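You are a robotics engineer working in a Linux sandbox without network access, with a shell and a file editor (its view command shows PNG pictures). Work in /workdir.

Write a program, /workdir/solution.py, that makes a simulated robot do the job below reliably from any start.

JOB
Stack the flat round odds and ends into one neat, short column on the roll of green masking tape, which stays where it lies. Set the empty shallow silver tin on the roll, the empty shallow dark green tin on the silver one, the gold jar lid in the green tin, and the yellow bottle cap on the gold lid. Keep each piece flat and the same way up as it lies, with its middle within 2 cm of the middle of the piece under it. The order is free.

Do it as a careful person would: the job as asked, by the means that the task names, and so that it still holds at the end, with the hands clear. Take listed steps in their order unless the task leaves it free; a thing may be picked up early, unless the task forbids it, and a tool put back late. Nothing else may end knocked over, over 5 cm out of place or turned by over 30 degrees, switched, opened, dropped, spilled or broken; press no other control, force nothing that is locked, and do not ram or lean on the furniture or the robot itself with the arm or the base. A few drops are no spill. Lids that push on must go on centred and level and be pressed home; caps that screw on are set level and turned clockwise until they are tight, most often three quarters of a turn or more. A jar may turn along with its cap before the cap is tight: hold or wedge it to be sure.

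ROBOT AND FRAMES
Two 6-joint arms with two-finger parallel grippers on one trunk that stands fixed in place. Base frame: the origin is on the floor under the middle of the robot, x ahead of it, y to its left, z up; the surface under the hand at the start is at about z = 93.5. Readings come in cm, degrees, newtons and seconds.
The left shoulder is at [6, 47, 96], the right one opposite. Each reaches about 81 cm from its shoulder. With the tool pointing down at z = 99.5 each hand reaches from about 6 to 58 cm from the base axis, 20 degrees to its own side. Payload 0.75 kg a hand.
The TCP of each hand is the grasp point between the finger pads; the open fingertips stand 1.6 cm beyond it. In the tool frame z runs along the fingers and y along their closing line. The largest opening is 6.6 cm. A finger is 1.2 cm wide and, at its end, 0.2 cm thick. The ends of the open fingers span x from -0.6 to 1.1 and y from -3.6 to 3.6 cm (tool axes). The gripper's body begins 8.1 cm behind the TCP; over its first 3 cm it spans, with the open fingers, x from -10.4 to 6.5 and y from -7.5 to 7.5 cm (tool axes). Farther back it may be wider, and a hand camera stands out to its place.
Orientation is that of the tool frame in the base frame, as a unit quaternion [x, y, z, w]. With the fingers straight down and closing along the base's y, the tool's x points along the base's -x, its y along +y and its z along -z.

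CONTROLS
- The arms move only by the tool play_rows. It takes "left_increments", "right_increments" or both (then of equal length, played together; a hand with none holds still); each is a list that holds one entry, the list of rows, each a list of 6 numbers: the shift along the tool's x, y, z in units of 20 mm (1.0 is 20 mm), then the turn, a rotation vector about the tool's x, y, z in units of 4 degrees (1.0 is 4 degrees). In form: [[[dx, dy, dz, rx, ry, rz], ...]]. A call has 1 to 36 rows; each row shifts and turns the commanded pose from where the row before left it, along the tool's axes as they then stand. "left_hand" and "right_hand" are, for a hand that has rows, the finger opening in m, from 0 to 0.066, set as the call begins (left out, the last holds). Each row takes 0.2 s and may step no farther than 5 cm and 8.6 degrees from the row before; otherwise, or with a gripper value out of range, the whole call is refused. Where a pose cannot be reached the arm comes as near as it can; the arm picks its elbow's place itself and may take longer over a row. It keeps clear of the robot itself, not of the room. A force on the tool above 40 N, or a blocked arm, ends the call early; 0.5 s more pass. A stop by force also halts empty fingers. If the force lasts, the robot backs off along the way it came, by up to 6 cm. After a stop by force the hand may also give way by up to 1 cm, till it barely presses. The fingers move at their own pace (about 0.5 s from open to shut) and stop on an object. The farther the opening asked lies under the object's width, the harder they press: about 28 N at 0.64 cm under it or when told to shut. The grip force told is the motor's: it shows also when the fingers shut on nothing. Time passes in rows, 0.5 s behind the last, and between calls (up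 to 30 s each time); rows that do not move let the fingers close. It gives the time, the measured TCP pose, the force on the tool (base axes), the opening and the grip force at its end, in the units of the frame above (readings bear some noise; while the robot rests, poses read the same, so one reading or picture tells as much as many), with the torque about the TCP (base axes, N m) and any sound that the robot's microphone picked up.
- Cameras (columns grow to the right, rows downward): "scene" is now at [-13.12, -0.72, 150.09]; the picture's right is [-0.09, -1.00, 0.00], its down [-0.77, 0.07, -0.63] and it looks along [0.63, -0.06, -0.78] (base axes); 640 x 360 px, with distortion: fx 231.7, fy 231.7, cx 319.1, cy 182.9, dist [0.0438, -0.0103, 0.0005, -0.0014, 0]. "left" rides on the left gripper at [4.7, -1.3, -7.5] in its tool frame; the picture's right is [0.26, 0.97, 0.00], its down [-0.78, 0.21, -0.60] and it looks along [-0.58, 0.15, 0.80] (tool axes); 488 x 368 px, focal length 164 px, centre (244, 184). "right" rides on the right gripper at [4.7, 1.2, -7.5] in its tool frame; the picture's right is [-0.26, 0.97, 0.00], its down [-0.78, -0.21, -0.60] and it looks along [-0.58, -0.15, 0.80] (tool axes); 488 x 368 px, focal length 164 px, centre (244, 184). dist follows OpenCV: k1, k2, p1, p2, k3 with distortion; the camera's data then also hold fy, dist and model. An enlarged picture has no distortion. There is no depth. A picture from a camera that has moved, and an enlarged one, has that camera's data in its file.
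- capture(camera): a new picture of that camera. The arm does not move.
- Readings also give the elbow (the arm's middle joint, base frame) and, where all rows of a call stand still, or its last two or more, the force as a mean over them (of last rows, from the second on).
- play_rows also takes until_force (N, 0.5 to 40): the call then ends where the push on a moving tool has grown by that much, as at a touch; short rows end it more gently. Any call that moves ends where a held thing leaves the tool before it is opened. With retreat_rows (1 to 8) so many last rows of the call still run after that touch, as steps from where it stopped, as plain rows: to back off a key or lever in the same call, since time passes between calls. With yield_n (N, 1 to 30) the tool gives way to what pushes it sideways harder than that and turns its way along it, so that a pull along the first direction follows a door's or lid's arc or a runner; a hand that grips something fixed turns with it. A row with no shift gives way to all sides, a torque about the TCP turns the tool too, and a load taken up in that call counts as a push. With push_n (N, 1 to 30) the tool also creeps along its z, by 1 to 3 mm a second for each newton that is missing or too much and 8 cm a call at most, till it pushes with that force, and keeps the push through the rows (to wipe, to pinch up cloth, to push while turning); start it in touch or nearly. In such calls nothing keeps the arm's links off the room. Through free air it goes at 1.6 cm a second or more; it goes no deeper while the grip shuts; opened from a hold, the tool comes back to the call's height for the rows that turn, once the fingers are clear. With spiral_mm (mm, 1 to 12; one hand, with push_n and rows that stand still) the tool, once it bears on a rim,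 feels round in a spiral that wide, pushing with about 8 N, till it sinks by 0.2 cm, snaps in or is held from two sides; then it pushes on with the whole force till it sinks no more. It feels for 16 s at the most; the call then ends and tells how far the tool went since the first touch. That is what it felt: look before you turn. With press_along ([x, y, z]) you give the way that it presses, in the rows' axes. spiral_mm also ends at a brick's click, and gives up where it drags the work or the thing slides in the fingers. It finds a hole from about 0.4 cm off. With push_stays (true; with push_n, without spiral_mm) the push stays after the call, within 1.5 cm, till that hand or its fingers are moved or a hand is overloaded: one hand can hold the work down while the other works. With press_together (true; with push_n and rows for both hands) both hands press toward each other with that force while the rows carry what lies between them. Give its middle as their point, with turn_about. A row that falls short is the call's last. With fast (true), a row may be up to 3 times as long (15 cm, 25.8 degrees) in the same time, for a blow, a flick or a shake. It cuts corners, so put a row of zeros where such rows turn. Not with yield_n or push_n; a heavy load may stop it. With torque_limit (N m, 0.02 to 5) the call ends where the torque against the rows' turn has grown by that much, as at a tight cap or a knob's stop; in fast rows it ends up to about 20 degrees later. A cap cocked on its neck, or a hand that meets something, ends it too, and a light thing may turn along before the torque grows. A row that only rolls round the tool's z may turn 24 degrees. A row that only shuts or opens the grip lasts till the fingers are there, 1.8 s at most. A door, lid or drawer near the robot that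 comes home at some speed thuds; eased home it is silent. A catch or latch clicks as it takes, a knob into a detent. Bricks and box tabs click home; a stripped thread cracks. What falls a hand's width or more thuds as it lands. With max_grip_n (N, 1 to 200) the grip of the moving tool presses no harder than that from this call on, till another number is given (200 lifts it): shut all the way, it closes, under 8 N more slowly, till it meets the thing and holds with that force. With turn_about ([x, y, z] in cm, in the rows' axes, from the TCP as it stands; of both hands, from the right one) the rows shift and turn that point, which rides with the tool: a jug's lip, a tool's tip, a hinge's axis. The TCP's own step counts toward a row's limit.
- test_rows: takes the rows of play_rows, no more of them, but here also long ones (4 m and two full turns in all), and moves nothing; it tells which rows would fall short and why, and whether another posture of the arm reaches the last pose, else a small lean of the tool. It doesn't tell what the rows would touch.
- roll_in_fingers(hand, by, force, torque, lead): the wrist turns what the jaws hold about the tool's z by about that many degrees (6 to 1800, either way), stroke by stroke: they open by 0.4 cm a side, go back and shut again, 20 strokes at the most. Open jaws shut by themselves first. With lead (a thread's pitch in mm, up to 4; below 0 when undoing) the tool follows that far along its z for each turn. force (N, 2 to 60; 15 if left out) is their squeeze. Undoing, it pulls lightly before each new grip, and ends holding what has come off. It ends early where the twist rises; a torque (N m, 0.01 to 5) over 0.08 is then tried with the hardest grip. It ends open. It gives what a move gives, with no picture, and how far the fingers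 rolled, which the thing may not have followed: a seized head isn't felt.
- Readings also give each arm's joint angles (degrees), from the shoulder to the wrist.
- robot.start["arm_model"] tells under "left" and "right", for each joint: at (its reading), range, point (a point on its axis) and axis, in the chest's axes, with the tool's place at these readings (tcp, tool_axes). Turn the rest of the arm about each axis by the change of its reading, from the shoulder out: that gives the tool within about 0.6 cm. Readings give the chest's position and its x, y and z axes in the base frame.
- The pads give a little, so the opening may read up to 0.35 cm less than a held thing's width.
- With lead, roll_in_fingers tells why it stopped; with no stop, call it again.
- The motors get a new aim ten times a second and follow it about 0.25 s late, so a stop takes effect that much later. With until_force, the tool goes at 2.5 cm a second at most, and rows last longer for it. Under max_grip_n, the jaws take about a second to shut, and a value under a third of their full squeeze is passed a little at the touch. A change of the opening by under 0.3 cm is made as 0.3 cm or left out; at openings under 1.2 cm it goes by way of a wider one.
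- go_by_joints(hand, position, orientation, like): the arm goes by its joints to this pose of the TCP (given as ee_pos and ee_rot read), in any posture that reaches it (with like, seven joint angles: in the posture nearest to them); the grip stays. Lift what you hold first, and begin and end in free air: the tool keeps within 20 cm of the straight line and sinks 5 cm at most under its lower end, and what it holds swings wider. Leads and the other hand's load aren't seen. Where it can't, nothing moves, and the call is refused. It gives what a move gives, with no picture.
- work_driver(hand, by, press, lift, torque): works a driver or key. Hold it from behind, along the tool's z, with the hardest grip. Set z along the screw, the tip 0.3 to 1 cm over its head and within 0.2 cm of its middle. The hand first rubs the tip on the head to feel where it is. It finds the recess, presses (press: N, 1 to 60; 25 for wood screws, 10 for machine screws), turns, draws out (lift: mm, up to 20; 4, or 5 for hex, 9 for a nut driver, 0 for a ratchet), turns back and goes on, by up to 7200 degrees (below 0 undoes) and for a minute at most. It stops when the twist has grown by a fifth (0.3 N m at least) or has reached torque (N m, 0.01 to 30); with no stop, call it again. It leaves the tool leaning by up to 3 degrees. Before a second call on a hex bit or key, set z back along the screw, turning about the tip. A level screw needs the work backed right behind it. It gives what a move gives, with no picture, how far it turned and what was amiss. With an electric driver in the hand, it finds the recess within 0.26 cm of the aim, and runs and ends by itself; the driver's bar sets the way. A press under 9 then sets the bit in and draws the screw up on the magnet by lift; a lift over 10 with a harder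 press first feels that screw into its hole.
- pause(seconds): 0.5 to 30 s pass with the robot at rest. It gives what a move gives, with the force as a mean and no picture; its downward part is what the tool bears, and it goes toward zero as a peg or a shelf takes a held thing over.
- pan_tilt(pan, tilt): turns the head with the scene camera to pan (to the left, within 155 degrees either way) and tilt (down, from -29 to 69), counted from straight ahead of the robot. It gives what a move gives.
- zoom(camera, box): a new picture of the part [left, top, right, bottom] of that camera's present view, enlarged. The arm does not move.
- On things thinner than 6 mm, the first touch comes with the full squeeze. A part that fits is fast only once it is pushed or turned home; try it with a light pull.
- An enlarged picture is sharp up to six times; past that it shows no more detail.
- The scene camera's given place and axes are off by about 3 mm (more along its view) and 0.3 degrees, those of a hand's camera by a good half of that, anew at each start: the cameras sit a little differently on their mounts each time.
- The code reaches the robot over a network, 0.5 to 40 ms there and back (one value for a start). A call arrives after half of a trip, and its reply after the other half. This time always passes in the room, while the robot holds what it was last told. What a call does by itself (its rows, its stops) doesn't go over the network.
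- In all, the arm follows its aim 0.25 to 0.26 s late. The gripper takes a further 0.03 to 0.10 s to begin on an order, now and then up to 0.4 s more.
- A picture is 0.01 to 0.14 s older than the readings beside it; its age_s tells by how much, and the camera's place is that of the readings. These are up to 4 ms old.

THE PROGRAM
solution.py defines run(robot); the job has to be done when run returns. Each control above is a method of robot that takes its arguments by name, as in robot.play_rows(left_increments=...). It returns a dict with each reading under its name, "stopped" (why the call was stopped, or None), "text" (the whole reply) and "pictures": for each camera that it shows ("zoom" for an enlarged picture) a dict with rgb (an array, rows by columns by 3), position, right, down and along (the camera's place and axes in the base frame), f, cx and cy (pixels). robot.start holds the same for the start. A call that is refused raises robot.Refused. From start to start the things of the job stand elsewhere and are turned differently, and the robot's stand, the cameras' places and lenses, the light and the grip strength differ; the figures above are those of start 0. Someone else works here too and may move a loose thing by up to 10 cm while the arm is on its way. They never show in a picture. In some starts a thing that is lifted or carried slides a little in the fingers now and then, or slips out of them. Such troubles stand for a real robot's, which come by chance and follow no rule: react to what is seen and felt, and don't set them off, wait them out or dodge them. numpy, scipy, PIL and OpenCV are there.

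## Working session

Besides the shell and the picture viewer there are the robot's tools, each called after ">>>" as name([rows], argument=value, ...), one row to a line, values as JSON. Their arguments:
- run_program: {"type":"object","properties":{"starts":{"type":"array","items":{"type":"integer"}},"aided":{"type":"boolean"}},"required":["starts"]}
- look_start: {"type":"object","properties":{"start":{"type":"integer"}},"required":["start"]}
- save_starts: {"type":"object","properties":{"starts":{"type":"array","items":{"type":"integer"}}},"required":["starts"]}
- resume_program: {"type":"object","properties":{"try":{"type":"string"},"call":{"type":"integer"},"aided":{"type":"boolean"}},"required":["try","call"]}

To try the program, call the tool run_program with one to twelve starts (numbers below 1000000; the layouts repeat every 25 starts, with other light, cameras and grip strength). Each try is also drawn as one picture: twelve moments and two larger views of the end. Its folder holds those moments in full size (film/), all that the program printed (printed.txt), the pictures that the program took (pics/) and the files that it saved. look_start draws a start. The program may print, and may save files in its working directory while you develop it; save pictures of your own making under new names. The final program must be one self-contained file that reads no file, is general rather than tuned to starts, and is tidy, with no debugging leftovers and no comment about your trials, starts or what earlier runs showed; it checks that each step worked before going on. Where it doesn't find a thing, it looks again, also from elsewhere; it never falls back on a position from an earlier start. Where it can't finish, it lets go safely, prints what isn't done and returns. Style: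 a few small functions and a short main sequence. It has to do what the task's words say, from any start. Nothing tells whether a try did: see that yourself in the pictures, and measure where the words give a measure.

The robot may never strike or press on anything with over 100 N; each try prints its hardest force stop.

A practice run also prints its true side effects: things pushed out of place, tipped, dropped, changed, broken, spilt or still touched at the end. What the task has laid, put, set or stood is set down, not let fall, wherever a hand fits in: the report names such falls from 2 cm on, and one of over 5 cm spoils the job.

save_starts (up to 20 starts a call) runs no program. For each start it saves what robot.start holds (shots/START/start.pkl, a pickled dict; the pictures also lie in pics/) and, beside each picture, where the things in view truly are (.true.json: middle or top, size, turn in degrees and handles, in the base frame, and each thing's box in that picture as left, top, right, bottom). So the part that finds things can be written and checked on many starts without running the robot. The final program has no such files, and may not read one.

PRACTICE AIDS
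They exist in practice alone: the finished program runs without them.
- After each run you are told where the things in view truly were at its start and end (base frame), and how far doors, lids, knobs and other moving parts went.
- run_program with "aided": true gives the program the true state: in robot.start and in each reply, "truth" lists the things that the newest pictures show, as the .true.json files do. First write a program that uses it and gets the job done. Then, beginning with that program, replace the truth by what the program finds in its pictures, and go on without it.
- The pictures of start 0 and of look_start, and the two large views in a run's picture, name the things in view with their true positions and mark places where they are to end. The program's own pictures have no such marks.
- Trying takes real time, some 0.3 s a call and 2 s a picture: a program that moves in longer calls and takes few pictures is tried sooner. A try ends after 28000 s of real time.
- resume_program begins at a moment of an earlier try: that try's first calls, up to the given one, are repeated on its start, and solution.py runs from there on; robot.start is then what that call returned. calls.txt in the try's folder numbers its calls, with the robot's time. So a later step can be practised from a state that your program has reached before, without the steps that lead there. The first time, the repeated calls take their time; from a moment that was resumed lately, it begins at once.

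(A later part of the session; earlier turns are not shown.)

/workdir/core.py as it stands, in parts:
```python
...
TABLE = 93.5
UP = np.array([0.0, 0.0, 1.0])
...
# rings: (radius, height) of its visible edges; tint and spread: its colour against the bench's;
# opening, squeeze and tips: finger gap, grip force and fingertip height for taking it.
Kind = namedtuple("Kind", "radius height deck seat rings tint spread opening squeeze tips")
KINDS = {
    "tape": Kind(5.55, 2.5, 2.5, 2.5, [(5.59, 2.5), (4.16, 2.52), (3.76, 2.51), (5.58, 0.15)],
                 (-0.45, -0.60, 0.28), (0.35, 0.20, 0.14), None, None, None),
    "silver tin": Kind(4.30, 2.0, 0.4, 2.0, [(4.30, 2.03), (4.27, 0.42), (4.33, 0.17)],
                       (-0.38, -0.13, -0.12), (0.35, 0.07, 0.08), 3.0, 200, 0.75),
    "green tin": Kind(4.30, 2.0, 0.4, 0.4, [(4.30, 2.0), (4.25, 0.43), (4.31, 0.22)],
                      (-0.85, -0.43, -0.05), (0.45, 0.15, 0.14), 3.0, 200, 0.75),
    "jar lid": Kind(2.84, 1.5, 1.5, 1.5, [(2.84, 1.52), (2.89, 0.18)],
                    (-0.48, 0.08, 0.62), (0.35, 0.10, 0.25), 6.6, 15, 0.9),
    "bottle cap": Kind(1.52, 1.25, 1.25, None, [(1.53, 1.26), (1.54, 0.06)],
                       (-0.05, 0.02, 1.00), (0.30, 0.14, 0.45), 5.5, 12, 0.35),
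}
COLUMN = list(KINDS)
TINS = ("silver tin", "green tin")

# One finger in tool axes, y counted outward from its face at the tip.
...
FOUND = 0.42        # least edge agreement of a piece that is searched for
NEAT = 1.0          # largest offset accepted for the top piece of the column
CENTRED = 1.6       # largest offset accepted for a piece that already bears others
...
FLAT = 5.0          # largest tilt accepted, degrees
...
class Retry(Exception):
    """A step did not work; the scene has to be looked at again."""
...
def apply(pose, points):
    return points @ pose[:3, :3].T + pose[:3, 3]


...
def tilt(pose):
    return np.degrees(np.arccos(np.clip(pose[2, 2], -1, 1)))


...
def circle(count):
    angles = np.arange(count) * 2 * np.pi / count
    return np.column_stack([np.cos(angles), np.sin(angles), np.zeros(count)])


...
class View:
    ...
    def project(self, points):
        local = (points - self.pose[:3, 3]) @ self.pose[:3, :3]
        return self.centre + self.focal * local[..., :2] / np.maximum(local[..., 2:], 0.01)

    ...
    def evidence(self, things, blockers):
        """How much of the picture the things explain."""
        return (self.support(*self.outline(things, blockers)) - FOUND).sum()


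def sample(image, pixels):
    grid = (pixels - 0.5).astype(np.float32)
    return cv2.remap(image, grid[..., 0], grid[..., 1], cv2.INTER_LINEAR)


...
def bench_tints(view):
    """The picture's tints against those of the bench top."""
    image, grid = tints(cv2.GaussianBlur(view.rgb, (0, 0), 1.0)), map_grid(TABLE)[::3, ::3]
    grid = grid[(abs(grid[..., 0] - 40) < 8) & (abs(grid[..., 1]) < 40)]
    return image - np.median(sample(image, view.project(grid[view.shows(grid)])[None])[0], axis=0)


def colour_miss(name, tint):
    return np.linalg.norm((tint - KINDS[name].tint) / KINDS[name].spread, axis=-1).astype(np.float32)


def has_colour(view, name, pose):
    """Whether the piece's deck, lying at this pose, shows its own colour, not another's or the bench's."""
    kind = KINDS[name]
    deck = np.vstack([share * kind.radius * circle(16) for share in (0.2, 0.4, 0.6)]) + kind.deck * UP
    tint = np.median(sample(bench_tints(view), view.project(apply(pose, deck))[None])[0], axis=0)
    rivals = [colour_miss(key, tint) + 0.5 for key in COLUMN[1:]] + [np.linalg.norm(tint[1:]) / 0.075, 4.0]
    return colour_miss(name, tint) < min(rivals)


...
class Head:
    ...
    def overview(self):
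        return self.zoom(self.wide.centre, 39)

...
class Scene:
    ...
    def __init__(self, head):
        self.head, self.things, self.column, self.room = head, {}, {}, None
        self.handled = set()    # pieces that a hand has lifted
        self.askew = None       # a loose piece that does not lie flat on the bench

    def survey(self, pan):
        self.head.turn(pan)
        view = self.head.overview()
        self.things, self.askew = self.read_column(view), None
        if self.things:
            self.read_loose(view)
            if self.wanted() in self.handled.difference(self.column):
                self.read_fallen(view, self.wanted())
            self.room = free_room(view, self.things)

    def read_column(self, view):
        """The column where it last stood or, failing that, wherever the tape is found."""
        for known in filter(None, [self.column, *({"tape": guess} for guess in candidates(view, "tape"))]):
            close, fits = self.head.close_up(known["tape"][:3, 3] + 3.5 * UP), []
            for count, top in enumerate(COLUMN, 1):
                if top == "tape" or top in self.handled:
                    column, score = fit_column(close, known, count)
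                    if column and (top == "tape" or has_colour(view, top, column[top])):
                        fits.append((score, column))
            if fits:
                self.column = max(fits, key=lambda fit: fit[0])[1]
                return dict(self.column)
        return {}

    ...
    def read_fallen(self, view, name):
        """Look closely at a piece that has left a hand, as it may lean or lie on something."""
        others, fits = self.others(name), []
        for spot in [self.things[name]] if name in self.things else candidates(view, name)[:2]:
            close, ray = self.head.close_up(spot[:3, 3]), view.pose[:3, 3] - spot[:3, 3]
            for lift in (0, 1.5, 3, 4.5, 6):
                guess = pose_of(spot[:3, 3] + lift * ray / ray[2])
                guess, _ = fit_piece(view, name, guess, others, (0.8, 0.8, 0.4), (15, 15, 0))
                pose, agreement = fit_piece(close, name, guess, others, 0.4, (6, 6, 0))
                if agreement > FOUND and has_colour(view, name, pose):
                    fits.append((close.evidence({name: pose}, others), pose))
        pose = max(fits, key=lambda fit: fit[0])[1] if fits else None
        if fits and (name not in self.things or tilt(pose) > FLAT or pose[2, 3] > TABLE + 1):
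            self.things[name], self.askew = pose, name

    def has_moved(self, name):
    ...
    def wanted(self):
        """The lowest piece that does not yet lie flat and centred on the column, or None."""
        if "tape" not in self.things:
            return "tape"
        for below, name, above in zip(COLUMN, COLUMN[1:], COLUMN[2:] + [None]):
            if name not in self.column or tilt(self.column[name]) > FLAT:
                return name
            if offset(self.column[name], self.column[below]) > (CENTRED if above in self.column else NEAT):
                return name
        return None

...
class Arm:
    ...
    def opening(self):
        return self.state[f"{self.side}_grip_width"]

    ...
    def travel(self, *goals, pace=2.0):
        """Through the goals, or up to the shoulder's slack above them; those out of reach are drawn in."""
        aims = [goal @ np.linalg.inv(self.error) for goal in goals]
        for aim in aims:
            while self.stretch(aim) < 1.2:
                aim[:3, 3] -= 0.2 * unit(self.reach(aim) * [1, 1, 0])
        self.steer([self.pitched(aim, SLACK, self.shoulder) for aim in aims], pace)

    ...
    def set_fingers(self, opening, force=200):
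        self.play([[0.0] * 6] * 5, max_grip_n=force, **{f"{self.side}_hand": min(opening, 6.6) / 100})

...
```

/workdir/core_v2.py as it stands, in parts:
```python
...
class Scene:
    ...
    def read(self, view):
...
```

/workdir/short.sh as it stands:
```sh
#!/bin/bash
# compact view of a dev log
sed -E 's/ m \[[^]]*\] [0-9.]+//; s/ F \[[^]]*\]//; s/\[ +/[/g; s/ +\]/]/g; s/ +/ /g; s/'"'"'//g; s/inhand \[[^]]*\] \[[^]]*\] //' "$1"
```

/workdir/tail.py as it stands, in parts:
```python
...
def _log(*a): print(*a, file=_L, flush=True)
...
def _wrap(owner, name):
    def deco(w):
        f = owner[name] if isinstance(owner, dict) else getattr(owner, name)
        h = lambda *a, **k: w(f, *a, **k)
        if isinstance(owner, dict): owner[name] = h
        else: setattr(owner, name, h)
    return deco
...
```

```bash
cd /workdir && sed -n 620,900p core.py; cat tail.py; cat mkfault.py
```

```text
    def set_fingers(self, opening, force=200):
        self.play([[0.0] * 6] * 5, max_grip_n=force, **{f"{self.side}_hand": min(opening, 6.6) / 100})

    def park(self):
        if self.parked:
            return
        home = pose_of(self.shoulder + [24, 0, 22], tool_axes(0, 0))
        now = self.pose()
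        if now[2, 3] < CLEAR - 1:
            self.travel(raised(now, CLEAR - now[2, 3]), pace=1.5)
        self.state = self.robot.go_by_joints(hand=self.side, position=home[:3, 3].tolist(),
                                             orientation=Rotation.from_matrix(home[:3, :3]).as_quat().tolist())
        self.aim, self.parked = home, True

    def snapshot(self):
        """The hand camera's view in tool axes, with the fingers masked."""
        view = View(self.robot.capture(camera=self.side)["pictures"][self.side])
        view.pose = self.mount
        if self.held is None:
            self.calibrate(view)
        for part in both_fingers(FINGER_BLADE, self.opening()) + both_fingers(FINGER_ROOT, self.opening()):
            cv2.fillConvexPoly(view.mask, cv2.convexHull(view.project(part).astype(np.int32)), 1)
        view.mask = cv2.dilate(view.mask, np.ones((7, 7)))
        return view

    def calibrate(self, view):
        """Find the camera's place on the hand from the fingers' edges; the clearest picture counts."""
        lines = np.vstack(both_fingers(FINGER_EDGES, self.opening()))
        counts = [20, 24, 5] * 2
        points = np.vstack([np.linspace(a, b, count) for (a, b), count in zip(lines, counts)])
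        tangents = np.repeat(unit(lines[:, 1] - lines[:, 0]), counts, axis=0)
        move = search(view, lambda move: (apply(move, points), tangents), np.zeros(3), 0.25, 0)
        support = view.support(apply(move, points), tangents).mean()
        if support > self.mount_support:
            self.mount = view.pose = np.linalg.inv(move) @ self.mount
            self.mount_support = support

    def check_grip(self, view):
        """Find how the piece now sits in the fingers, as it may have slid or dropped out."""
        fits = [fit_piece(view, self.held, self.in_hand, {}, 0.4, 6)]
        if fits[0][1] < FOUND:
            fits.append(fit_piece(view, self.held, self.in_hand, {}, 0.9, 15))
        in_hand, agreement = max(fits, key=lambda fit: fit[1])
        if agreement < SEEN or not self.holds():
            raise Retry(f"the {self.held} is not in the fingers")
        self.in_hand = in_hand

    def look(self, things, doubt=AFTER_NUDGE):
        """Check the grip, and correct the hand's pose by the things in view."""
        view = self.snapshot()
        if self.held:
            self.check_grip(view)
        view.pose, carried = self.pose() @ self.mount, self.carried()
        move = search(view, lambda move: view.outline({name: move @ pose for name, pose in things.items()}, carried),
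                      self.pose()[:3, 3], *doubt)
        error = np.linalg.inv(self.reading()) @ np.linalg.inv(move) @ self.pose()
        seen = max(view.agreement(name, move @ pose, carried) for name, pose in things.items())
        if seen > FOUND and np.linalg.norm(error[:3, 3]) < MISREAD:
            self.error = error
        view.pose = self.pose() @ self.mount
        return view

    def carried(self):
        return {self.held: self.pose() @ self.in_hand} if self.held else {}


# ---------------------------------------------------------------- planning

Plan = namedtuple("Plan", "cost arm take put goal")


def grip_pose(name, piece, yaw, pitch, side):
    """The tool pose that takes a tin by its wall on one side, or another piece across its middle."""
    kind, axes = KINDS[name], tool_axes(yaw, pitch)
    position = side * (kind.radius - 0.03) * axes[:, 1] - axes @ PINCH
    position[2] = kind.tips - (axes @ TIP_CORNER)[2]
    lean = Rotation.align_vectors([piece[:3, 2]], [UP])[0].as_matrix()
    return pose_of(piece[:3, 3], lean) @ pose_of(position, axes)


def hand_points(opening):
    blade = np.vstack([np.linspace(FINGER_BLADE[a], FINGER_BLADE[b], 6) for a, b in ((1, 5), (2, 4), (0, 6), (3, 7))])
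    body = [(x, y, -8.1) for x in (-3.5, 0, 3.5) for y in np.linspace(-7.5, 7.5, 7)]
    camera = [(x, y, z) for x, z in ((5.3, -7.0), (6.6, -8.6)) for y in (-2.3, 0, 2.3)]
    return np.vstack([*both_fingers(np.vstack([blade, FINGER_ROOT]), opening), body, camera])


def clearance(points, things):
    gaps = [np.maximum(np.linalg.norm(points[:, :2] - pose[:2, 3], axis=1) - KINDS[name].radius,
                       points[:, 2] - pose[2, 3] - KINDS[name].height).min() for name, pose in things.items()]
    return min(gaps, default=np.inf)


def best_grip(arm, name, piece, pitch, side, obstacles, room):
    """The cost and tool pose of the best heading for the hand at this piece."""
    heading = np.degrees(np.arctan2(*(piece[:2, 3] - arm.shoulder[:2])[::-1]))
    shape, best = hand_points(KINDS[name].opening), (np.inf, None)
    for swing in range(-90, 91, 10):
        pose = grip_pose(name, piece, heading + swing, pitch, side)
        stretch = arm.stretch(raised(pose, 3))
        points = apply(pose, shape)
        if stretch < 1.0 or points[:, 2].min() < TABLE + 0.1:
            continue
        gap = clearance(points, obstacles)
        cramped = np.clip(1.5 - map_value(room, points[points[:, 2] < TABLE + 6]), 0, None).sum()
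        cost = (abs(swing) / 6 + 4 * max(3.5 - stretch, 0) ** 2 + 5 * max(2.5 - gap, 0) ** 2
                + 100 * (gap < 0.4) + min(cramped, 20))
        best = min(best, (cost, pose), key=lambda option: option[0])
    return best


def plan_move(arms, name, piece, goal, scene):
    """The best way for one arm to take the piece to the goal, or None."""
    at_piece, at_goal = ({key: pose for key, pose in scene.others(name).items() if offset(pose, place) > 2.5}
                         for place in (piece, goal))
    plans = []
    for arm in arms:
        for pitch in range(0, 46, 5):
            for side in (-1, 1) if name in TINS else (0,):
                take_cost, take = best_grip(arm, name, piece, pitch, side, at_piece, scene.room)
                put_cost, put = best_grip(arm, name, goal, pitch, side, at_goal, scene.room)
                if take is not None and put is not None:
                    far_side = 5 * (take[0, 3] > piece[0, 3] and side != 0)
                    plans.append(Plan(take_cost + put_cost + far_side + ((pitch - 10) / 7) ** 2, arm, take, put, goal))
    return min(plans, key=lambda plan: plan.cost, default=None)


def plan_relay(arms, name, goal, scene):
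    """A move to a bare spot of the bench from which the piece can go on to the goal, or None."""
    piece, spots = scene.things[name], map_grid(TABLE)[::10, ::10].reshape(-1, 3)
    gaps = map_value(scene.room, spots)
    for key, pose in scene.things.items():
        gaps = np.minimum(gaps, np.linalg.norm(spots[:, :2] - pose[:2, 3], axis=1) - KINDS[key].radius)
    gaps -= KINDS[name].radius
    farthest = np.max([np.linalg.norm(spots - arm.shoulder, axis=1) for arm in arms], axis=0)
    plans = []
    for index in np.argsort(farthest + 3 * np.clip(4 - gaps, 0, None) + 1000 * (gaps < 1))[:4]:
        spot = pose_of(spots[index])
        there, onward = plan_move(arms, name, piece, spot, scene), plan_move(arms, name, spot, goal, scene)
        if gaps[index] >= 1 and there and onward:
            plans.append(there._replace(cost=there.cost + onward.cost + 20))
    return min(plans, key=lambda plan: plan.cost, default=None)


def plan_step(arms, scene):
    """The piece to move next and how: onto the column, or off it if a piece under it lies wrong."""
    wanted = scene.wanted()
    name, below = list(scene.column)[-1] if wanted in scene.column else wanted, COLUMN[COLUMN.index(wanted) - 1]
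    goal = seat_of(below, scene.things[below])
    direct = plan_move(arms, name, scene.things[name], goal, scene) if name == wanted else None
    plans = [direct] if direct and direct.cost < 60 else [direct, plan_relay(arms, name, goal, scene)]
    if not any(plans):
        raise Retry(f"no arm can take the {name} to the column")
    return name, min(filter(None, plans), key=lambda plan: plan.cost)


# ---------------------------------------------------------------- taking and putting

def take(arm, name, grip, scene):
    kind, things, others = KINDS[name], scene.things, scene.others(name)
    above, askew = kind.height - kind.tips, name == scene.askew
    arm.set_fingers(kind.opening)
    arm.cross_to(raised(grip, above + (3.5 if askew else 2.0)), CLEAR)
    if scene.has_moved(name):
        raise Retry(f"the {name} has been moved")
    for stage, height in enumerate((above + 1.6, above + 0.6, 0.35, 0.0)):
        unsure = askew and stage == 0
        view = arm.look(others if unsure else things, AFTER_NUDGE if stage else AFTER_TRAVEL)
        doubt = (1.0, (8, 8, 0)) if unsure else ((0.2, 0.2, 0), 0)
        piece, agreement = fit_piece(view, name, things[name], others, *doubt)
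        if agreement < SEEN:
            raise Retry(f"the {name} is not where it was")
        grip, things[name] = piece @ np.linalg.inv(things[name]) @ grip, piece
        arm.sink_to(pose_of(height * piece[:3, 2]) @ grip)
    arm.in_hand = np.linalg.inv(arm.pose()) @ scene.lift_off(name)
    arm.held, arm.taken_at = name, (arm.pose(), arm.error)
    arm.set_fingers(0, kind.squeeze)
    if not arm.holds():
        raise Retry(f"the fingers missed the {name}")
    arm.travel(raised(arm.pose(), 1.5), pace=0.7)
    arm.look(others)


def release_pose(arm, put, goal):
    """The tool pose near put that holds the piece level at the goal."""
    level = Rotation.align_vectors([UP], [put[:3, :3] @ arm.in_hand[:3, 2]])[0].as_matrix()
    axes = level @ put[:3, :3]
    return pose_of(goal[:3, 3] - axes @ arm.in_hand[:3, 3], axes)


def highest_between(name, start, goal, scene):
    """The highest top that the piece passes over on its way."""
    path, radius = np.linspace(start[:3, 3], goal[:3, 3], 40), KINDS[name].radius
    tops = [pose[2, 3] + KINDS[key].height for key, pose in scene.things.items()
            if np.linalg.norm(path[:, :2] - pose[:2, 3], axis=1).min() < radius + KINDS[key].radius + 2.5]
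    cluttered = map_value(scene.room, path[5:-5]).min() < radius - 0.5
    return max(tops + [TABLE + 9 * cluttered])


def put_down(arm, put, goal, scene):
    name, things = arm.held, scene.things
    beneath = [key for key, pose in things.items() if offset(pose, goal) < 2.5]
    rim = max([things[key][2, 3] + KINDS[key].height for key in beneath], default=TABLE) - goal[2, 3]
    hover = raised(release_pose(arm, put, goal), rim + 1.6)
    climb = highest_between(name, arm.carried()[name], goal, scene) - goal[2, 3] - rim
    arm.cross_to(hover, hover[2, 3] + climb)
    for stage, height in enumerate((rim + 1.3, *([rim + 0.5] if rim > 0.3 else []), 0.5)):
        view = arm.look(things, AFTER_NUDGE if stage else AFTER_CARRY)
        blockers = {**things, **arm.carried()}
        if stage == 0 and beneath and max(view.agreement(key, things[key], blockers) for key in beneath) < SEEN:
            raise Retry("the column is not where it was")
        arm.sink_to(raised(release_pose(arm, put, goal), height))
    arm.look(things)
    arm.touch_down(release_pose(arm, put, goal))
    let_go(arm)


def let_go(arm):
    arm.set_fingers(arm.opening() + (0.5 if arm.held == "jar lid" else 1.6))
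    arm.held = None
    arm.travel(raised(arm.pose(), 2.5), pace=0.7)


def withdraw(arm):
    """Set whatever the hand still holds back where it came from, and park the arm."""
    if arm.held:
        arm.set_fingers(0, KINDS[arm.held].squeeze)
    if arm.holds():
        grip, arm.error = arm.taken_at
        arm.cross_to(raised(grip, 2.0), max(arm.pose()[2, 3], grip[2, 3]) + 1.5)
        arm.nudge(raised(grip, 1.0))
        arm.touch_down(grip)
        let_go(arm)
    arm.held = None
    arm.park()


def look_from_above(arm, scene):
    """Search for loose pieces with the hand's camera, from beside and over the column."""
    toward = unit((scene.things["tape"][:3, 3] - arm.shoulder) * [1, 1, 0])
    axes = tool_axes(np.degrees(np.arctan2(toward[1], toward[0])), 0)
    arm.set_fingers(6.6)
    arm.travel(pose_of(scene.things["tape"][:3, 3] - 6 * toward + 18 * UP, axes))
    scene.read_loose(arm.look(scene.things, AFTER_TRAVEL))
    arm.park()


def look_around(arms, scene):
    """Look from one place after another until the column and the piece it wants are seen."""
    for pan in (0, 20, -20):
        scene.survey(pan)
        if scene.sees_wanted():
            return
    for arm in arms if scene.things else ():
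        look_from_above(arm, scene)
        if scene.sees_wanted():
            return
    raise Retry(f"the {scene.wanted()} is not to be seen")


def run(robot):
    arms = [Arm(robot, side) for side in ("left", "right")]
    scene = Scene(Head(robot))
    for moves_left in range(MOVES, -1, -1):
        try:
            for arm in arms:
                withdraw(arm)
            look_around(arms, scene)
            if scene.wanted() is None:
                print("The column is complete.")
                return
            if moves_left:
                name, plan = plan_step(arms, scene)
                take(plan.arm, name, plan.take, scene)
                put_down(plan.arm, plan.put, plan.goal, scene)
        except (Retry, robot.Refused) as trouble:
            print("Looking again:", trouble)
    print(f"Not done: the column is not right from the {scene.wanted()} up.")


# ======== development logging
import pickle as _pk, time as _tm, traceback as _tb
np.set_printoptions(precision=2, suppress=True, linewidth=220)
_L = open('dev.txt', 'w'); _REC = []; _S = {}
def _log(*a): print(*a, file=_L, flush=True)
def _rv(P): return np.degrees(Rotation.from_matrix(P[:3, :3]).as_rotvec())
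def _short(n): return n.split()[0] if 'tin' in n else n.split()[-1]
def _truth(r):
    o = {}
    for t in r.get('truth') or []:
        n = {'tin of key leads': 'silver', 'masking tape': 'tape', 'green tin': 'green'}.get(t['name'])
        if t['name'] == 'lid': n = 'lid' if max(t['size']) > 4.5 else 'cap'
        if n: o[n] = (t['centre'], t['tilt'])
    return o
def _draw(view, things, sc=2):
    im = cv2.resize(np.ascontiguousarray(view.rgb[..., ::-1]), None, fx=sc, fy=sc, interpolation=cv2.INTER_CUBIC)
    if things:
        P, T = view.outline(things, {})
        for q, s in zip(view.project(P) * sc, view.support(P, T)):
            cv2.circle(im, (int(q[0]), int(q[1])), 1, (255, 0, 0) if s > .3 else (0, 0, 255), -1)
    return im
class _Spy:
    def __init__(s, r): s._r = r; s.n = 0; s.start = r.start; s.Refused = r.Refused; s.truth = {}; s.pic = None
    def __getattr__(s, k):
        f = getattr(s._r, k)
        def g(**kw):
            r = f(**kw); s.n += 1
            if 'truth' in r: s.truth = _truth(r)
            if r.get('pictures'): s.pic = list(r['pictures'].values())[0]
            if r.get('stopped'): _log('  STOP', s.n, r['stopped'], r['text'][:200].replace('\n', ' | '))
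            if 'sound' in r.get('text', '') or 'heard' in r.get('text', ''): _log('  SOUND', s.n, [l for l in r['text'].split('\n') if 'sound' in l or 'heard' in l])
            return r
        return g
def _wrap(owner, name):
    def deco(w):
        f = owner[name] if isinstance(owner, dict) else getattr(owner, name)
        h = lambda *a, **k: w(f, *a, **k)
        if isinstance(owner, dict): owner[name] = h
        else: setattr(owner, name, h)
    return deco
@_wrap(Arm, 'look')
def _(f, arm, things, *a, **k):
    rec = dict(kind='look', side=arm.side, state={x: y for x, y in arm.state.items() if x.startswith(arm.side)}, error=arm.error.copy(), mount=arm.mount.copy(), held=arm.held, in_hand=arm.in_hand, things=dict(things), a=a, k=dict(rough=bool(a) and a[0] is not AFTER_NUDGE))
    try: v = f(arm, things, *a, **k)
    finally: rec.update(n=_S['r'].n, pic=_S['r'].pic, truth=_S['r'].truth); _REC.append(rec)
    al = {**things, **arm.carried()}
    ag = {_short(n): round(float(v.agreement(n, p, al)), 2) for n, p in al.items()}
    held = ''
    if arm.held:
        c = arm.carried()[arm.held]
        held = f"HELD {c[:3,3]} tilt {tilt(c):.1f} inhand {arm.in_hand[:3,3]} {arm.in_hand[:3,2]} w {arm.opening()} true {_S['r'].truth.get(_short(arm.held), '')}"
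    _log(f"  look#{_S['r'].n} E {arm.error[:3,3]} {_rv(arm.error)} m {arm.mount[:3,3]} {arm.mount_support:.2f}", {n: x for n, x in ag.items() if x}, held)
    cv2.imwrite(f"d{_S['r'].n:03d}.jpg", _draw(v, al))
    return v
@_wrap(Arm, 'nudge')
def _(f, arm, goal, *a, **k):
    m = goal[:3, 3] - arm.pose()[:3, 3]; f(arm, goal, *a, **k); P = arm.pose()
    _log(f"    nudge#{_S['r'].n} {m} -> err {P[:3,3]-goal[:3,3]} {_rv(P @ np.linalg.inv(goal))} lag {arm.reading()[:3,3]-arm.aim[:3,3]} F {arm.state[arm.side+'_wrist_force']}")
@_wrap(Arm, 'ease')
def _(f, arm, *a, **k):
    p = arm.pose()[:3, 3]; f(arm, *a, **k); _log(f"    ease#{_S['r'].n} moved {arm.pose()[:3,3]-p} lag {arm.lag()}")
@_wrap(Arm, 'set_fingers')
def _(f, arm, *a, **k):
    p = arm.pose()[:3, 3]; f(arm, *a, **k)
    _log(f"  fingers#{_S['r'].n} {np.array(a)} -> {arm.opening()} {arm.state[arm.side+'_grip_force']} moved {arm.pose()[:3,3]-p}")
@_wrap(Head, 'zoom')
def _(f, head, *a, **k):
    v = f(head, *a, **k); _S.setdefault('views', []).append((_S['r'].n, v)); _REC.append(dict(kind='zoom', n=_S['r'].n, pic=_S['r'].pic, truth=_S['r'].truth, a=a)); return v
@_wrap(Scene, 'survey')
def _(f, sc, *a, **k):
    _S['views'] = []; before = (dict(sc.column), set(sc.handled)); i = len(_REC)
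    r = f(sc, *a, **k); _REC[i]['before'] = before
    _log(f"survey#{_S['r'].n} stacked {len(sc.column)} wants {sc.wanted()} askew {sc.askew or ''}", ' '.join(f"{_short(n)} {p[:3,3]} t{tilt(p):.0f} {max(v.agreement(n,p,sc.things) for _, v in _S['views']):.2f}" for n, p in sc.things.items()))
    if _REC[i]['truth']: _log('   truth', _REC[i]['truth'])
    for n, v in _S['views']: cv2.imwrite(f"d{n:03d}.jpg", _draw(v, sc.things))
    return r
@_wrap(globals(), 'plan_step')
def _(f, *a, **k):
    name, p = f(*a, **k)
    e = lambda P: np.array([np.degrees(np.arctan2(-P[0, 1], P[1, 1])), np.degrees(np.arccos(-P[2, 2]))])
    _log(f"PLAN {name} {p.arm.side} cost {p.cost:.0f} take {p.take[:3,3]} {e(p.take)} put {p.put[:3,3]} {e(p.put)} goal {p.goal[:3,3]}")
    return name, p
@_wrap(Arm, 'travel')
def _(f, arm, *g, **k):
    f(arm, *g, **k); _log(f"  travel#{_S['r'].n} goal {g[-1][:3,3]} err {arm.pose()[:3,3]-g[-1][:3,3]} lag {arm.reading()[:3,3]-arm.aim[:3,3]} stretch {arm.stretch(arm.aim):.1f}")
@_wrap(globals(), 'has_colour')
def _(f, view, name, pose):
    kind = KINDS[name]
    deck = np.vstack([share * kind.radius * circle(16) for share in (0.2, 0.4, 0.6)]) + kind.deck * UP
    tint = np.median(sample(bench_tints(view), view.project(apply(pose, deck))[None])[0], axis=0)
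    r = f(view, name, pose)
    if not r: _log('   colour', name, r, tint, np.array([colour_miss(k, tint) for k in COLUMN[1:]]))
    return r
@_wrap(Scene, 'has_moved')
def _(f, sc, name):
    r = f(sc, name); v = _S['views'][-1][1]; _REC[-1]['kind'] = 'check'
    _log('  has_moved', r, round(v.agreement(name, sc.things[name], sc.things), 2)); cv2.imwrite(f"d{_S['r'].n:03d}.jpg", _draw(v, sc.things)); return r
@_wrap(Retry, '__init__')
def _(f, s, *a): _log('RETRY', *a); f(s, *a)
_run = run
def run(robot):
    _S['r'] = _Spy(robot); t = _tm.process_time()
    try: _run(_S['r'])
    except BaseException: _log(_tb.format_exc()); raise
    finally:
        _log('cpu', round(_tm.process_time() - t)); _pk.dump(_REC, open('rec.pkl', 'wb'))
"""dev only: solution.py with faults injected, keyed by layout"""
import sys, json, glob
L = {}
for i in range(25):
    T = json.load(open(glob.glob(f'shots/{i}/pics/*scene*.true.json')[0]))
    T = T if isinstance(T, list) else T.get('things', T)
    L[i] = [t['centre'][:2] for t in T if t['name'] == 'tin of key leads'][0]
F = eval(sys.argv[1])
src = open('core.py').read() + open('tail.py').read() + f'''
_LAY, _F = {L!r}, {F!r}
''' + '''
def _faults():
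    if 'f' not in _S:
        p = _truth(_S['r'].start)['silver'][0][:2]
        _S['f'] = list(_F.get(min(_LAY, key=lambda i: np.linalg.norm(np.subtract(_LAY[i], p))), []))
    return _S['f']
def _pop(kind, name):
    for x in _faults():
        if x[0] == kind and x[1] == _short(name): _S['f'].remove(x); _log('FAULT', x); return x
@_wrap(globals(), 'put_down')
def _(f, arm, put, goal, scene):
    name = arm.held
    x = _pop('drop', name)
    if x:
        ref = scene.things[{_short(n): n for n in COLUMN}[x[2]]]
        where = pose_of(ref[:3, 3] + x[3]); hover = release_pose(arm, put, where)
        arm.cross_to(hover, max(hover[2, 3], release_pose(arm, put, goal)[2, 3] + 3.5)); arm.nudge(hover)
        arm.set_fingers(arm.opening() + 1.5); arm.travel(raised(arm.pose(), 2.0)); arm.set_fingers(0)
        raise Retry('slipped')
    x = _pop('off', name)
    if x:
        goal = pose_of([x[2], x[3], 0]) @ goal
        if len(x) > 4: globals()['NEAT'] = 9
    elif NEAT > 5: globals()['NEAT'] = 1.0
    if _pop('abort', name):
        arm.cross_to(raised(release_pose(arm, put, goal), 4), release_pose(arm, put, goal)[2, 3] + 4); raise Retry('abort')
    return f(arm, put, goal, scene)
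@_wrap(Scene, 'read_loose')
def _(f, sc, view):
    f(sc, view)
    for x in _faults():
        if x[0] == 'blind' and view.focal > 200:
            for n in list(sc.things):
                if _short(n) == x[1] and n not in sc.column: sc.things.pop(n)
    if view.focal < 200: _log('   from above', {n: p[:3, 3] for n, p in sc.things.items()})
'''
open('solution.py', 'w').write(src)
```

```bash
cd /workdir && cp core.py core_v3.py && python3 - <<'EOF'
s = open('core.py').read()
def rep(a, b):
    global s
    assert s.count(a) == 1, (s.count(a), a)
    s = s.replace(a, b)
rep('''# opening, squeeze and tips: finger gap, grip force and fingertip height for taking it.
Kind = namedtuple("Kind", "radius height deck seat rings tint spread opening squeeze tips")''',
'''# opening, squeeze and tips: finger gap, grip force and fingertip height for taking it;
# release: by how much the fingers part to let it go.
Kind = namedtuple("Kind", "radius height deck seat rings tint spread opening squeeze tips release",
                  defaults=[None] * 4)''')
rep('''(0.35, 0.20, 0.14), None, None, None),''', '''(0.35, 0.20, 0.14)),''')
rep('''(0.35, 0.07, 0.08), 3.0, 200, 0.75),''', '''(0.35, 0.07, 0.08), 3.0, 200, 0.9, 1.6),''')
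rep('''(0.45, 0.15, 0.14), 3.0, 200, 0.75),''', '''(0.45, 0.15, 0.14), 3.0, 200, 0.9, 1.6),''')
rep('''6.6, 15, 0.9),''', '''6.6, 15, 0.9, 0.5),''')
rep('''5.5, 12, 0.35),''', '''5.5, 12, 0.6, 1.2),''')
rep('''    arm.set_fingers(arm.opening() + (0.5 if arm.held == "jar lid" else 1.6))''', '''    arm.set_fingers(arm.opening() + KINDS[arm.held].release)''')
rep('''        self.state = self.robot.go_by_joints(hand=self.side, position=home[:3, 3].tolist(),
                                             orientation=Rotation.from_matrix(home[:3, :3]).as_quat().tolist())
        self.aim, self.parked = home, True
''', '''        try:
            self.state = self.robot.go_by_joints(hand=self.side, position=home[:3, 3].tolist(),
                                                 orientation=Rotation.from_matrix(home[:3, :3]).as_quat().tolist())
            self.aim = home
        except self.robot.Refused:
            self.travel(home)
        self.parked = True
''')
rep('''def has_colour(view, name, pose):
    """Whether the piece's deck, lying at this pose, shows its own colour, not another's or the bench's."""
    kind = KINDS[name]
    deck = np.vstack([share * kind.radius * circle(16) for share in (0.2, 0.4, 0.6)]) + kind.deck * UP
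    tint = np.median(sample(bench_tints(view), view.project(apply(pose, deck))[None])[0], axis=0)
    rivals = [colour_miss(key, tint) + 0.5 for key in COLUMN[1:]] + [np.linalg.norm(tint[1:]) / 0.075, 4.0]
    return colour_miss(name, tint) < min(rivals)
''', '''def on_deck(image, view, name, pose):
    """The image's values over the middle of the piece's deck."""
    kind = KINDS[name]
    deck = np.vstack([share * kind.radius * circle(16) for share in (0.2, 0.4, 0.6)]) + kind.deck * UP
    return sample(image, view.project(apply(pose, deck))[None])[0]


def has_colour(view, name, pose):
    """Whether the piece's deck, lying at this pose, shows its own colour, not another's or the bench's."""
    tint = np.median(on_deck(bench_tints(view), view, name, pose), axis=0)
    rivals = [colour_miss(key, tint) + 0.5 for key in COLUMN[1:]] + [np.linalg.norm(tint[1:]) / 0.075, 4.0]
    return colour_miss(name, tint) < min(rivals)


def is_upturned(view, name, pose):
    """Whether the lid or the cap shows the edges of its hollow where its smooth top belongs."""
    return name not in TINS and np.linalg.norm(on_deck(view.grain, view, name, pose), axis=1).mean() > HOLLOW
''')
open('core.py', 'w').write(s)
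EOF
ls runs | tail -40; ls runs/014_start5; cat t16.py t17.py t18.py
```

```text
010_start3
010_start7
010_start8
010_start9
011_start1
011_start10
011_start11
011_start12
011_start13
011_start14
011_start2
011_start5
012_start14
012_start15
012_start16
012_start18
012_start19
012_start20
013_start1021
013_start2022
013_start3023
013_start4024
013_start55506
013_start77708
014_start0
014_start1
014_start4
014_start5
015_start100
015_start131
015_start162
015_start193
015_start224
015_start255
015_start286
015_start317
015_start348
015_start379
015_start410
015_start441
calls.txt
d006.jpg
d007.jpg
d010.jpg
d011.jpg
d013.jpg
d015.jpg
d018.jpg
d022.jpg
d040.jpg
d041.jpg
d042.jpg
d045.jpg
d046.jpg
d048.jpg
d050.jpg
d052.jpg
d056.jpg
d058.jpg
d060.jpg
d062.jpg
d073.jpg
d074.jpg
d078.jpg
d079.jpg
d082.jpg
d084.jpg
d086.jpg
d090.jpg
d093.jpg
d096.jpg
d098.jpg
d109.jpg
d110.jpg
d113.jpg
d114.jpg
d116.jpg
d119.jpg
d121.jpg
d125.jpg
d127.jpg
d130.jpg
d133.jpg
d144.jpg
d145.jpg
d148.jpg
d149.jpg
d151.jpg
d153.jpg
d155.jpg
d159.jpg
d177.jpg
d178.jpg
d179.jpg
d182.jpg
d183.jpg
d185.jpg
d187.jpg
d189.jpg
d193.jpg
d195.jpg
d198.jpg
d201.jpg
d203.jpg
d215.jpg
d216.jpg
d219.jpg
d220.jpg
d223.jpg
d226.jpg
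d228.jpg
d232.jpg
d245.jpg
d246.jpg
d247.jpg
d250.jpg
d251.jpg
d253.jpg
d255.jpg
d257.jpg
d261.jpg
d263.jpg
d266.jpg
d269.jpg
d282.jpg
d283.jpg
d286.jpg
d287.jpg
d289.jpg
d291.jpg
d293.jpg
d297.jpg
d300.jpg
d303.jpg
d305.jpg
d319.jpg
d320.jpg
dev.txt
film
film.png
pics
printed.txt
rec.pkl
solution.py
"""offset of the green tin from the silver one at each survey"""
import re, glob, sys, numpy as np
np.set_printoptions(precision=2, suppress=True, linewidth=200)
num = lambda s: np.array([float(x) for x in re.findall(r'-?\d+\.?\d*', s)])
for f in sorted(sum((glob.glob(f'runs/{a}*/dev.txt') for a in sys.argv[1:]), [])):
    o = []
    for l in open(f):
        if l.startswith('PLAN'): m = re.match(r'PLAN (\w+) \w+ (\w+) .* put (\[.*?\]) (\[.*?\])', l); p = f"{m[2][0]}{num(m[4])[1]:.0f}"
        if l.startswith('survey') and int(l.split()[2]) >= 3:
            g = lambda n: num(l.split(n + ' [')[1])[:2]
            o.append(f"{p} {g('green') - g('silver')}")
    print(f[5:-8], ' | '.join(o))
"""fingertip height over the cap's foot at the last look, against the green tin's shift along the closing line"""
import re, glob, sys, numpy as np
np.set_printoptions(precision=2, suppress=True, linewidth=200)
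num = lambda s: np.array([float(x) for x in re.findall(r'-?\d+\.?\d*', s)])
rows = []
for f in sorted(sum((glob.glob(f'runs/{a}*/dev.txt') for a in sys.argv[1:]), [])):
    prev = None
    for l in open(f):
        if l.startswith('PLAN'): m = re.match(r'PLAN (\w+) \w+ (\w+) .* put (\[.*?\]) (\[.*?\])', l); name = m[1]; yaw, pitch = num(m[4])
        if 'HELD' in l: m = re.search(r'inhand (\[.*?\]) (\[.*?\]) w ([\d.]+)', l); p, z, w = num(m[1]), num(m[2]), float(m[3])
        if l.startswith('survey') and int(l.split()[2]) >= 3:
            g = lambda n: num(l.split(n + ' [')[1])[:2]
            d = g('green') - g('silver')
            if prev is not None and name == 'bottle':
                y = np.array([-np.sin(np.radians(yaw)), np.cos(np.radians(yaw))])
                h = [(np.array([0.8, s * w / 2, 1.6]) - p) @ z for s in (-1, 1)]
                rows.append((min(h), pitch, (d - prev) @ y, np.linalg.norm(d - prev)))
            prev = d
rows = np.array(sorted(rows)); print(rows.T)
"""fingertip height over the held piece's foot: first and last look"""
import re, glob, sys, numpy as np, collections
np.set_printoptions(precision=2, suppress=True, linewidth=200)
num = lambda s: np.array([float(x) for x in re.findall(r'-?\d+\.?\d*', s)])
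rows = collections.defaultdict(list)
for f in sorted(sum((glob.glob(f'runs/{a}*/dev.txt') for a in sys.argv[1:]), [])):
    hs = []; sank = 0
    for l in open(f):
        if l.startswith('PLAN'): m = re.match(r'PLAN (\w+) \w+ (\w+) .* put (\[.*?\]) (\[.*?\])', l); name = m[1]; yaw, pitch = num(m[4]); hs = []
        if 'nudge' in l and not hs: err = num(re.findall(r'\[.*?\]', l)[1])[2]
        if 'fingers#' in l and not hs: sank = num(l.split('moved')[1])[2]; e0 = err if 'err' in dir() else 0
        if 'HELD' in l:
            m = re.search(r'inhand (\[.*?\]) (\[.*?\]) w ([\d.]+)', l); p, z, w = num(m[1]), num(m[2]), float(m[3])
            hs.append(min((np.array([0.8, s * w / 2, 1.6]) - p) @ z for s in (-1, 1)))
        if l.startswith('survey') and hs: rows[name, pitch > 27].append((e0, sank, hs[0], hs[-1])); hs = []
for k in sorted(rows):
    r = np.array(rows[k]); print(k, len(r), 'mean [err, sank, first, last]', r.mean(0), 'std', r.std(0), 'min', r.min(0), 'max', r.max(0))
```

```bash
cd /workdir && python3 - <<'EOF'
s = open('core.py').read()
def rep(a, b):
    global s
    assert s.count(a) == 1, (s.count(a), a)
    s = s.replace(a, b)
rep('''NEAT = 1.0 ''', '''HOLLOW = 0.4        # least strength of the edges inside a lid or cap that lies upside down
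NEAT = 1.0 ''')
rep('''def is_upturned(view, name, pose):
    """Whether the lid or the cap shows the edges of its hollow where its smooth top belongs."""
    return name not in TINS and np.linalg.norm(on_deck(view.grain, view, name, pose), axis=1).mean() > HOLLOW
''', '''def is_upturned(view, name, pose):
    """Whether the lid or the cap shows the edges of its hollow where its smooth top belongs."""
    return name in LIDS and np.linalg.norm(on_deck(view.grain, view, name, pose), axis=1).mean() > HOLLOW
''')
rep('''TINS = ("silver tin", "green tin")
''', '''TINS, LIDS = ("silver tin", "green tin"), ("jar lid", "bottle cap")
''')
rep('''        self.askew = None       # a loose piece that does not lie flat on the bench
''', '''        self.askew = None       # a loose piece that does not lie flat on the bench
        self.upturned = None    # a piece that has landed upside down
''')
rep('''        view = self.head.overview()
        self.things, self.askew = self.read_column(view), None
''', '''        view, self.askew, self.upturned = self.head.overview(), None, None
        self.things = self.read_column(view)
''')
rep('''                        fits.append((score, column))
            if fits:
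                self.column = max(fits, key=lambda fit: fit[0])[1]
                return dict(self.column)
''', '''                        fits.append((score, column, top))
            if fits:
                _, self.column, top = max(fits, key=lambda fit: fit[0])
                self.upturned = top if is_upturned(close, top, self.column[top]) else None
                return dict(self.column)
''')
rep('''                    fits.append((close.evidence({name: pose}, others), pose))
        pose = max(fits, key=lambda fit: fit[0])[1] if fits else None
        if fits and (name not in self.things or tilt(pose) > FLAT or pose[2, 3] > TABLE + 1):
            self.things[name], self.askew = pose, name
''', '''                    fits.append((close.evidence({name: pose}, others), pose, close))
        if fits:
            _, pose, close = max(fits, key=lambda fit: fit[0])
            if is_upturned(close, name, pose):
                self.upturned = name
            if name not in self.things or tilt(pose) > FLAT or pose[2, 3] > TABLE + 1:
                self.things[name], self.askew = pose, name
''')
rep('''            if name not in self.column or tilt(self.column[name]) > FLAT:
''', '''            if name not in self.column or name == self.upturned or tilt(self.column[name]) > FLAT:
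''')
rep('''    wanted = scene.wanted()
    name, below =''', '''    wanted = scene.wanted()
    if wanted == scene.upturned:
        raise Retry(f"the {wanted} lies upside down")
    name, below =''')
open('core.py', 'w').write(s)
t = open('tail.py').read()
t = t.replace('''@_wrap(Scene, 'has_moved')''', '''@_wrap(globals(), 'is_upturned')
def _(f, view, name, pose):
    if name in LIDS: _log('   hollow', name, round(float(np.linalg.norm(on_deck(view.grain, view, name, pose), axis=1).mean()), 3))
    return f(view, name, pose)
@_wrap(Scene, 'has_moved')''')
open('tail.py', 'w').write(t)
EOF
cat core.py tail.py > solution.py; python3 -c "import solution"; rm -f dev.txt; cat brief.sh
```

```text
#!/bin/bash
# plans, surveys, faults of a dev log; truth only for pieces that are tilted or raised oddly
for d in "$@"; do echo "== $d"; ./short.sh $d/dev.txt | grep -E "^(PLAN|survey|RETRY|FAULT| truth| from above| STOP| SOUND| colour|Traceback|.*Error)" | sed -E 's/tape \[[^]]*\] t0 //; s/ take .* goal/ goal/; s/ 93.5\] t0/]/g; s/tape: \([^)]*\),? ?//; s/[a-z]+: \(\[[^]]* 94\.[125]\], 0\),? ?//g' | cut -c1-230; done
```

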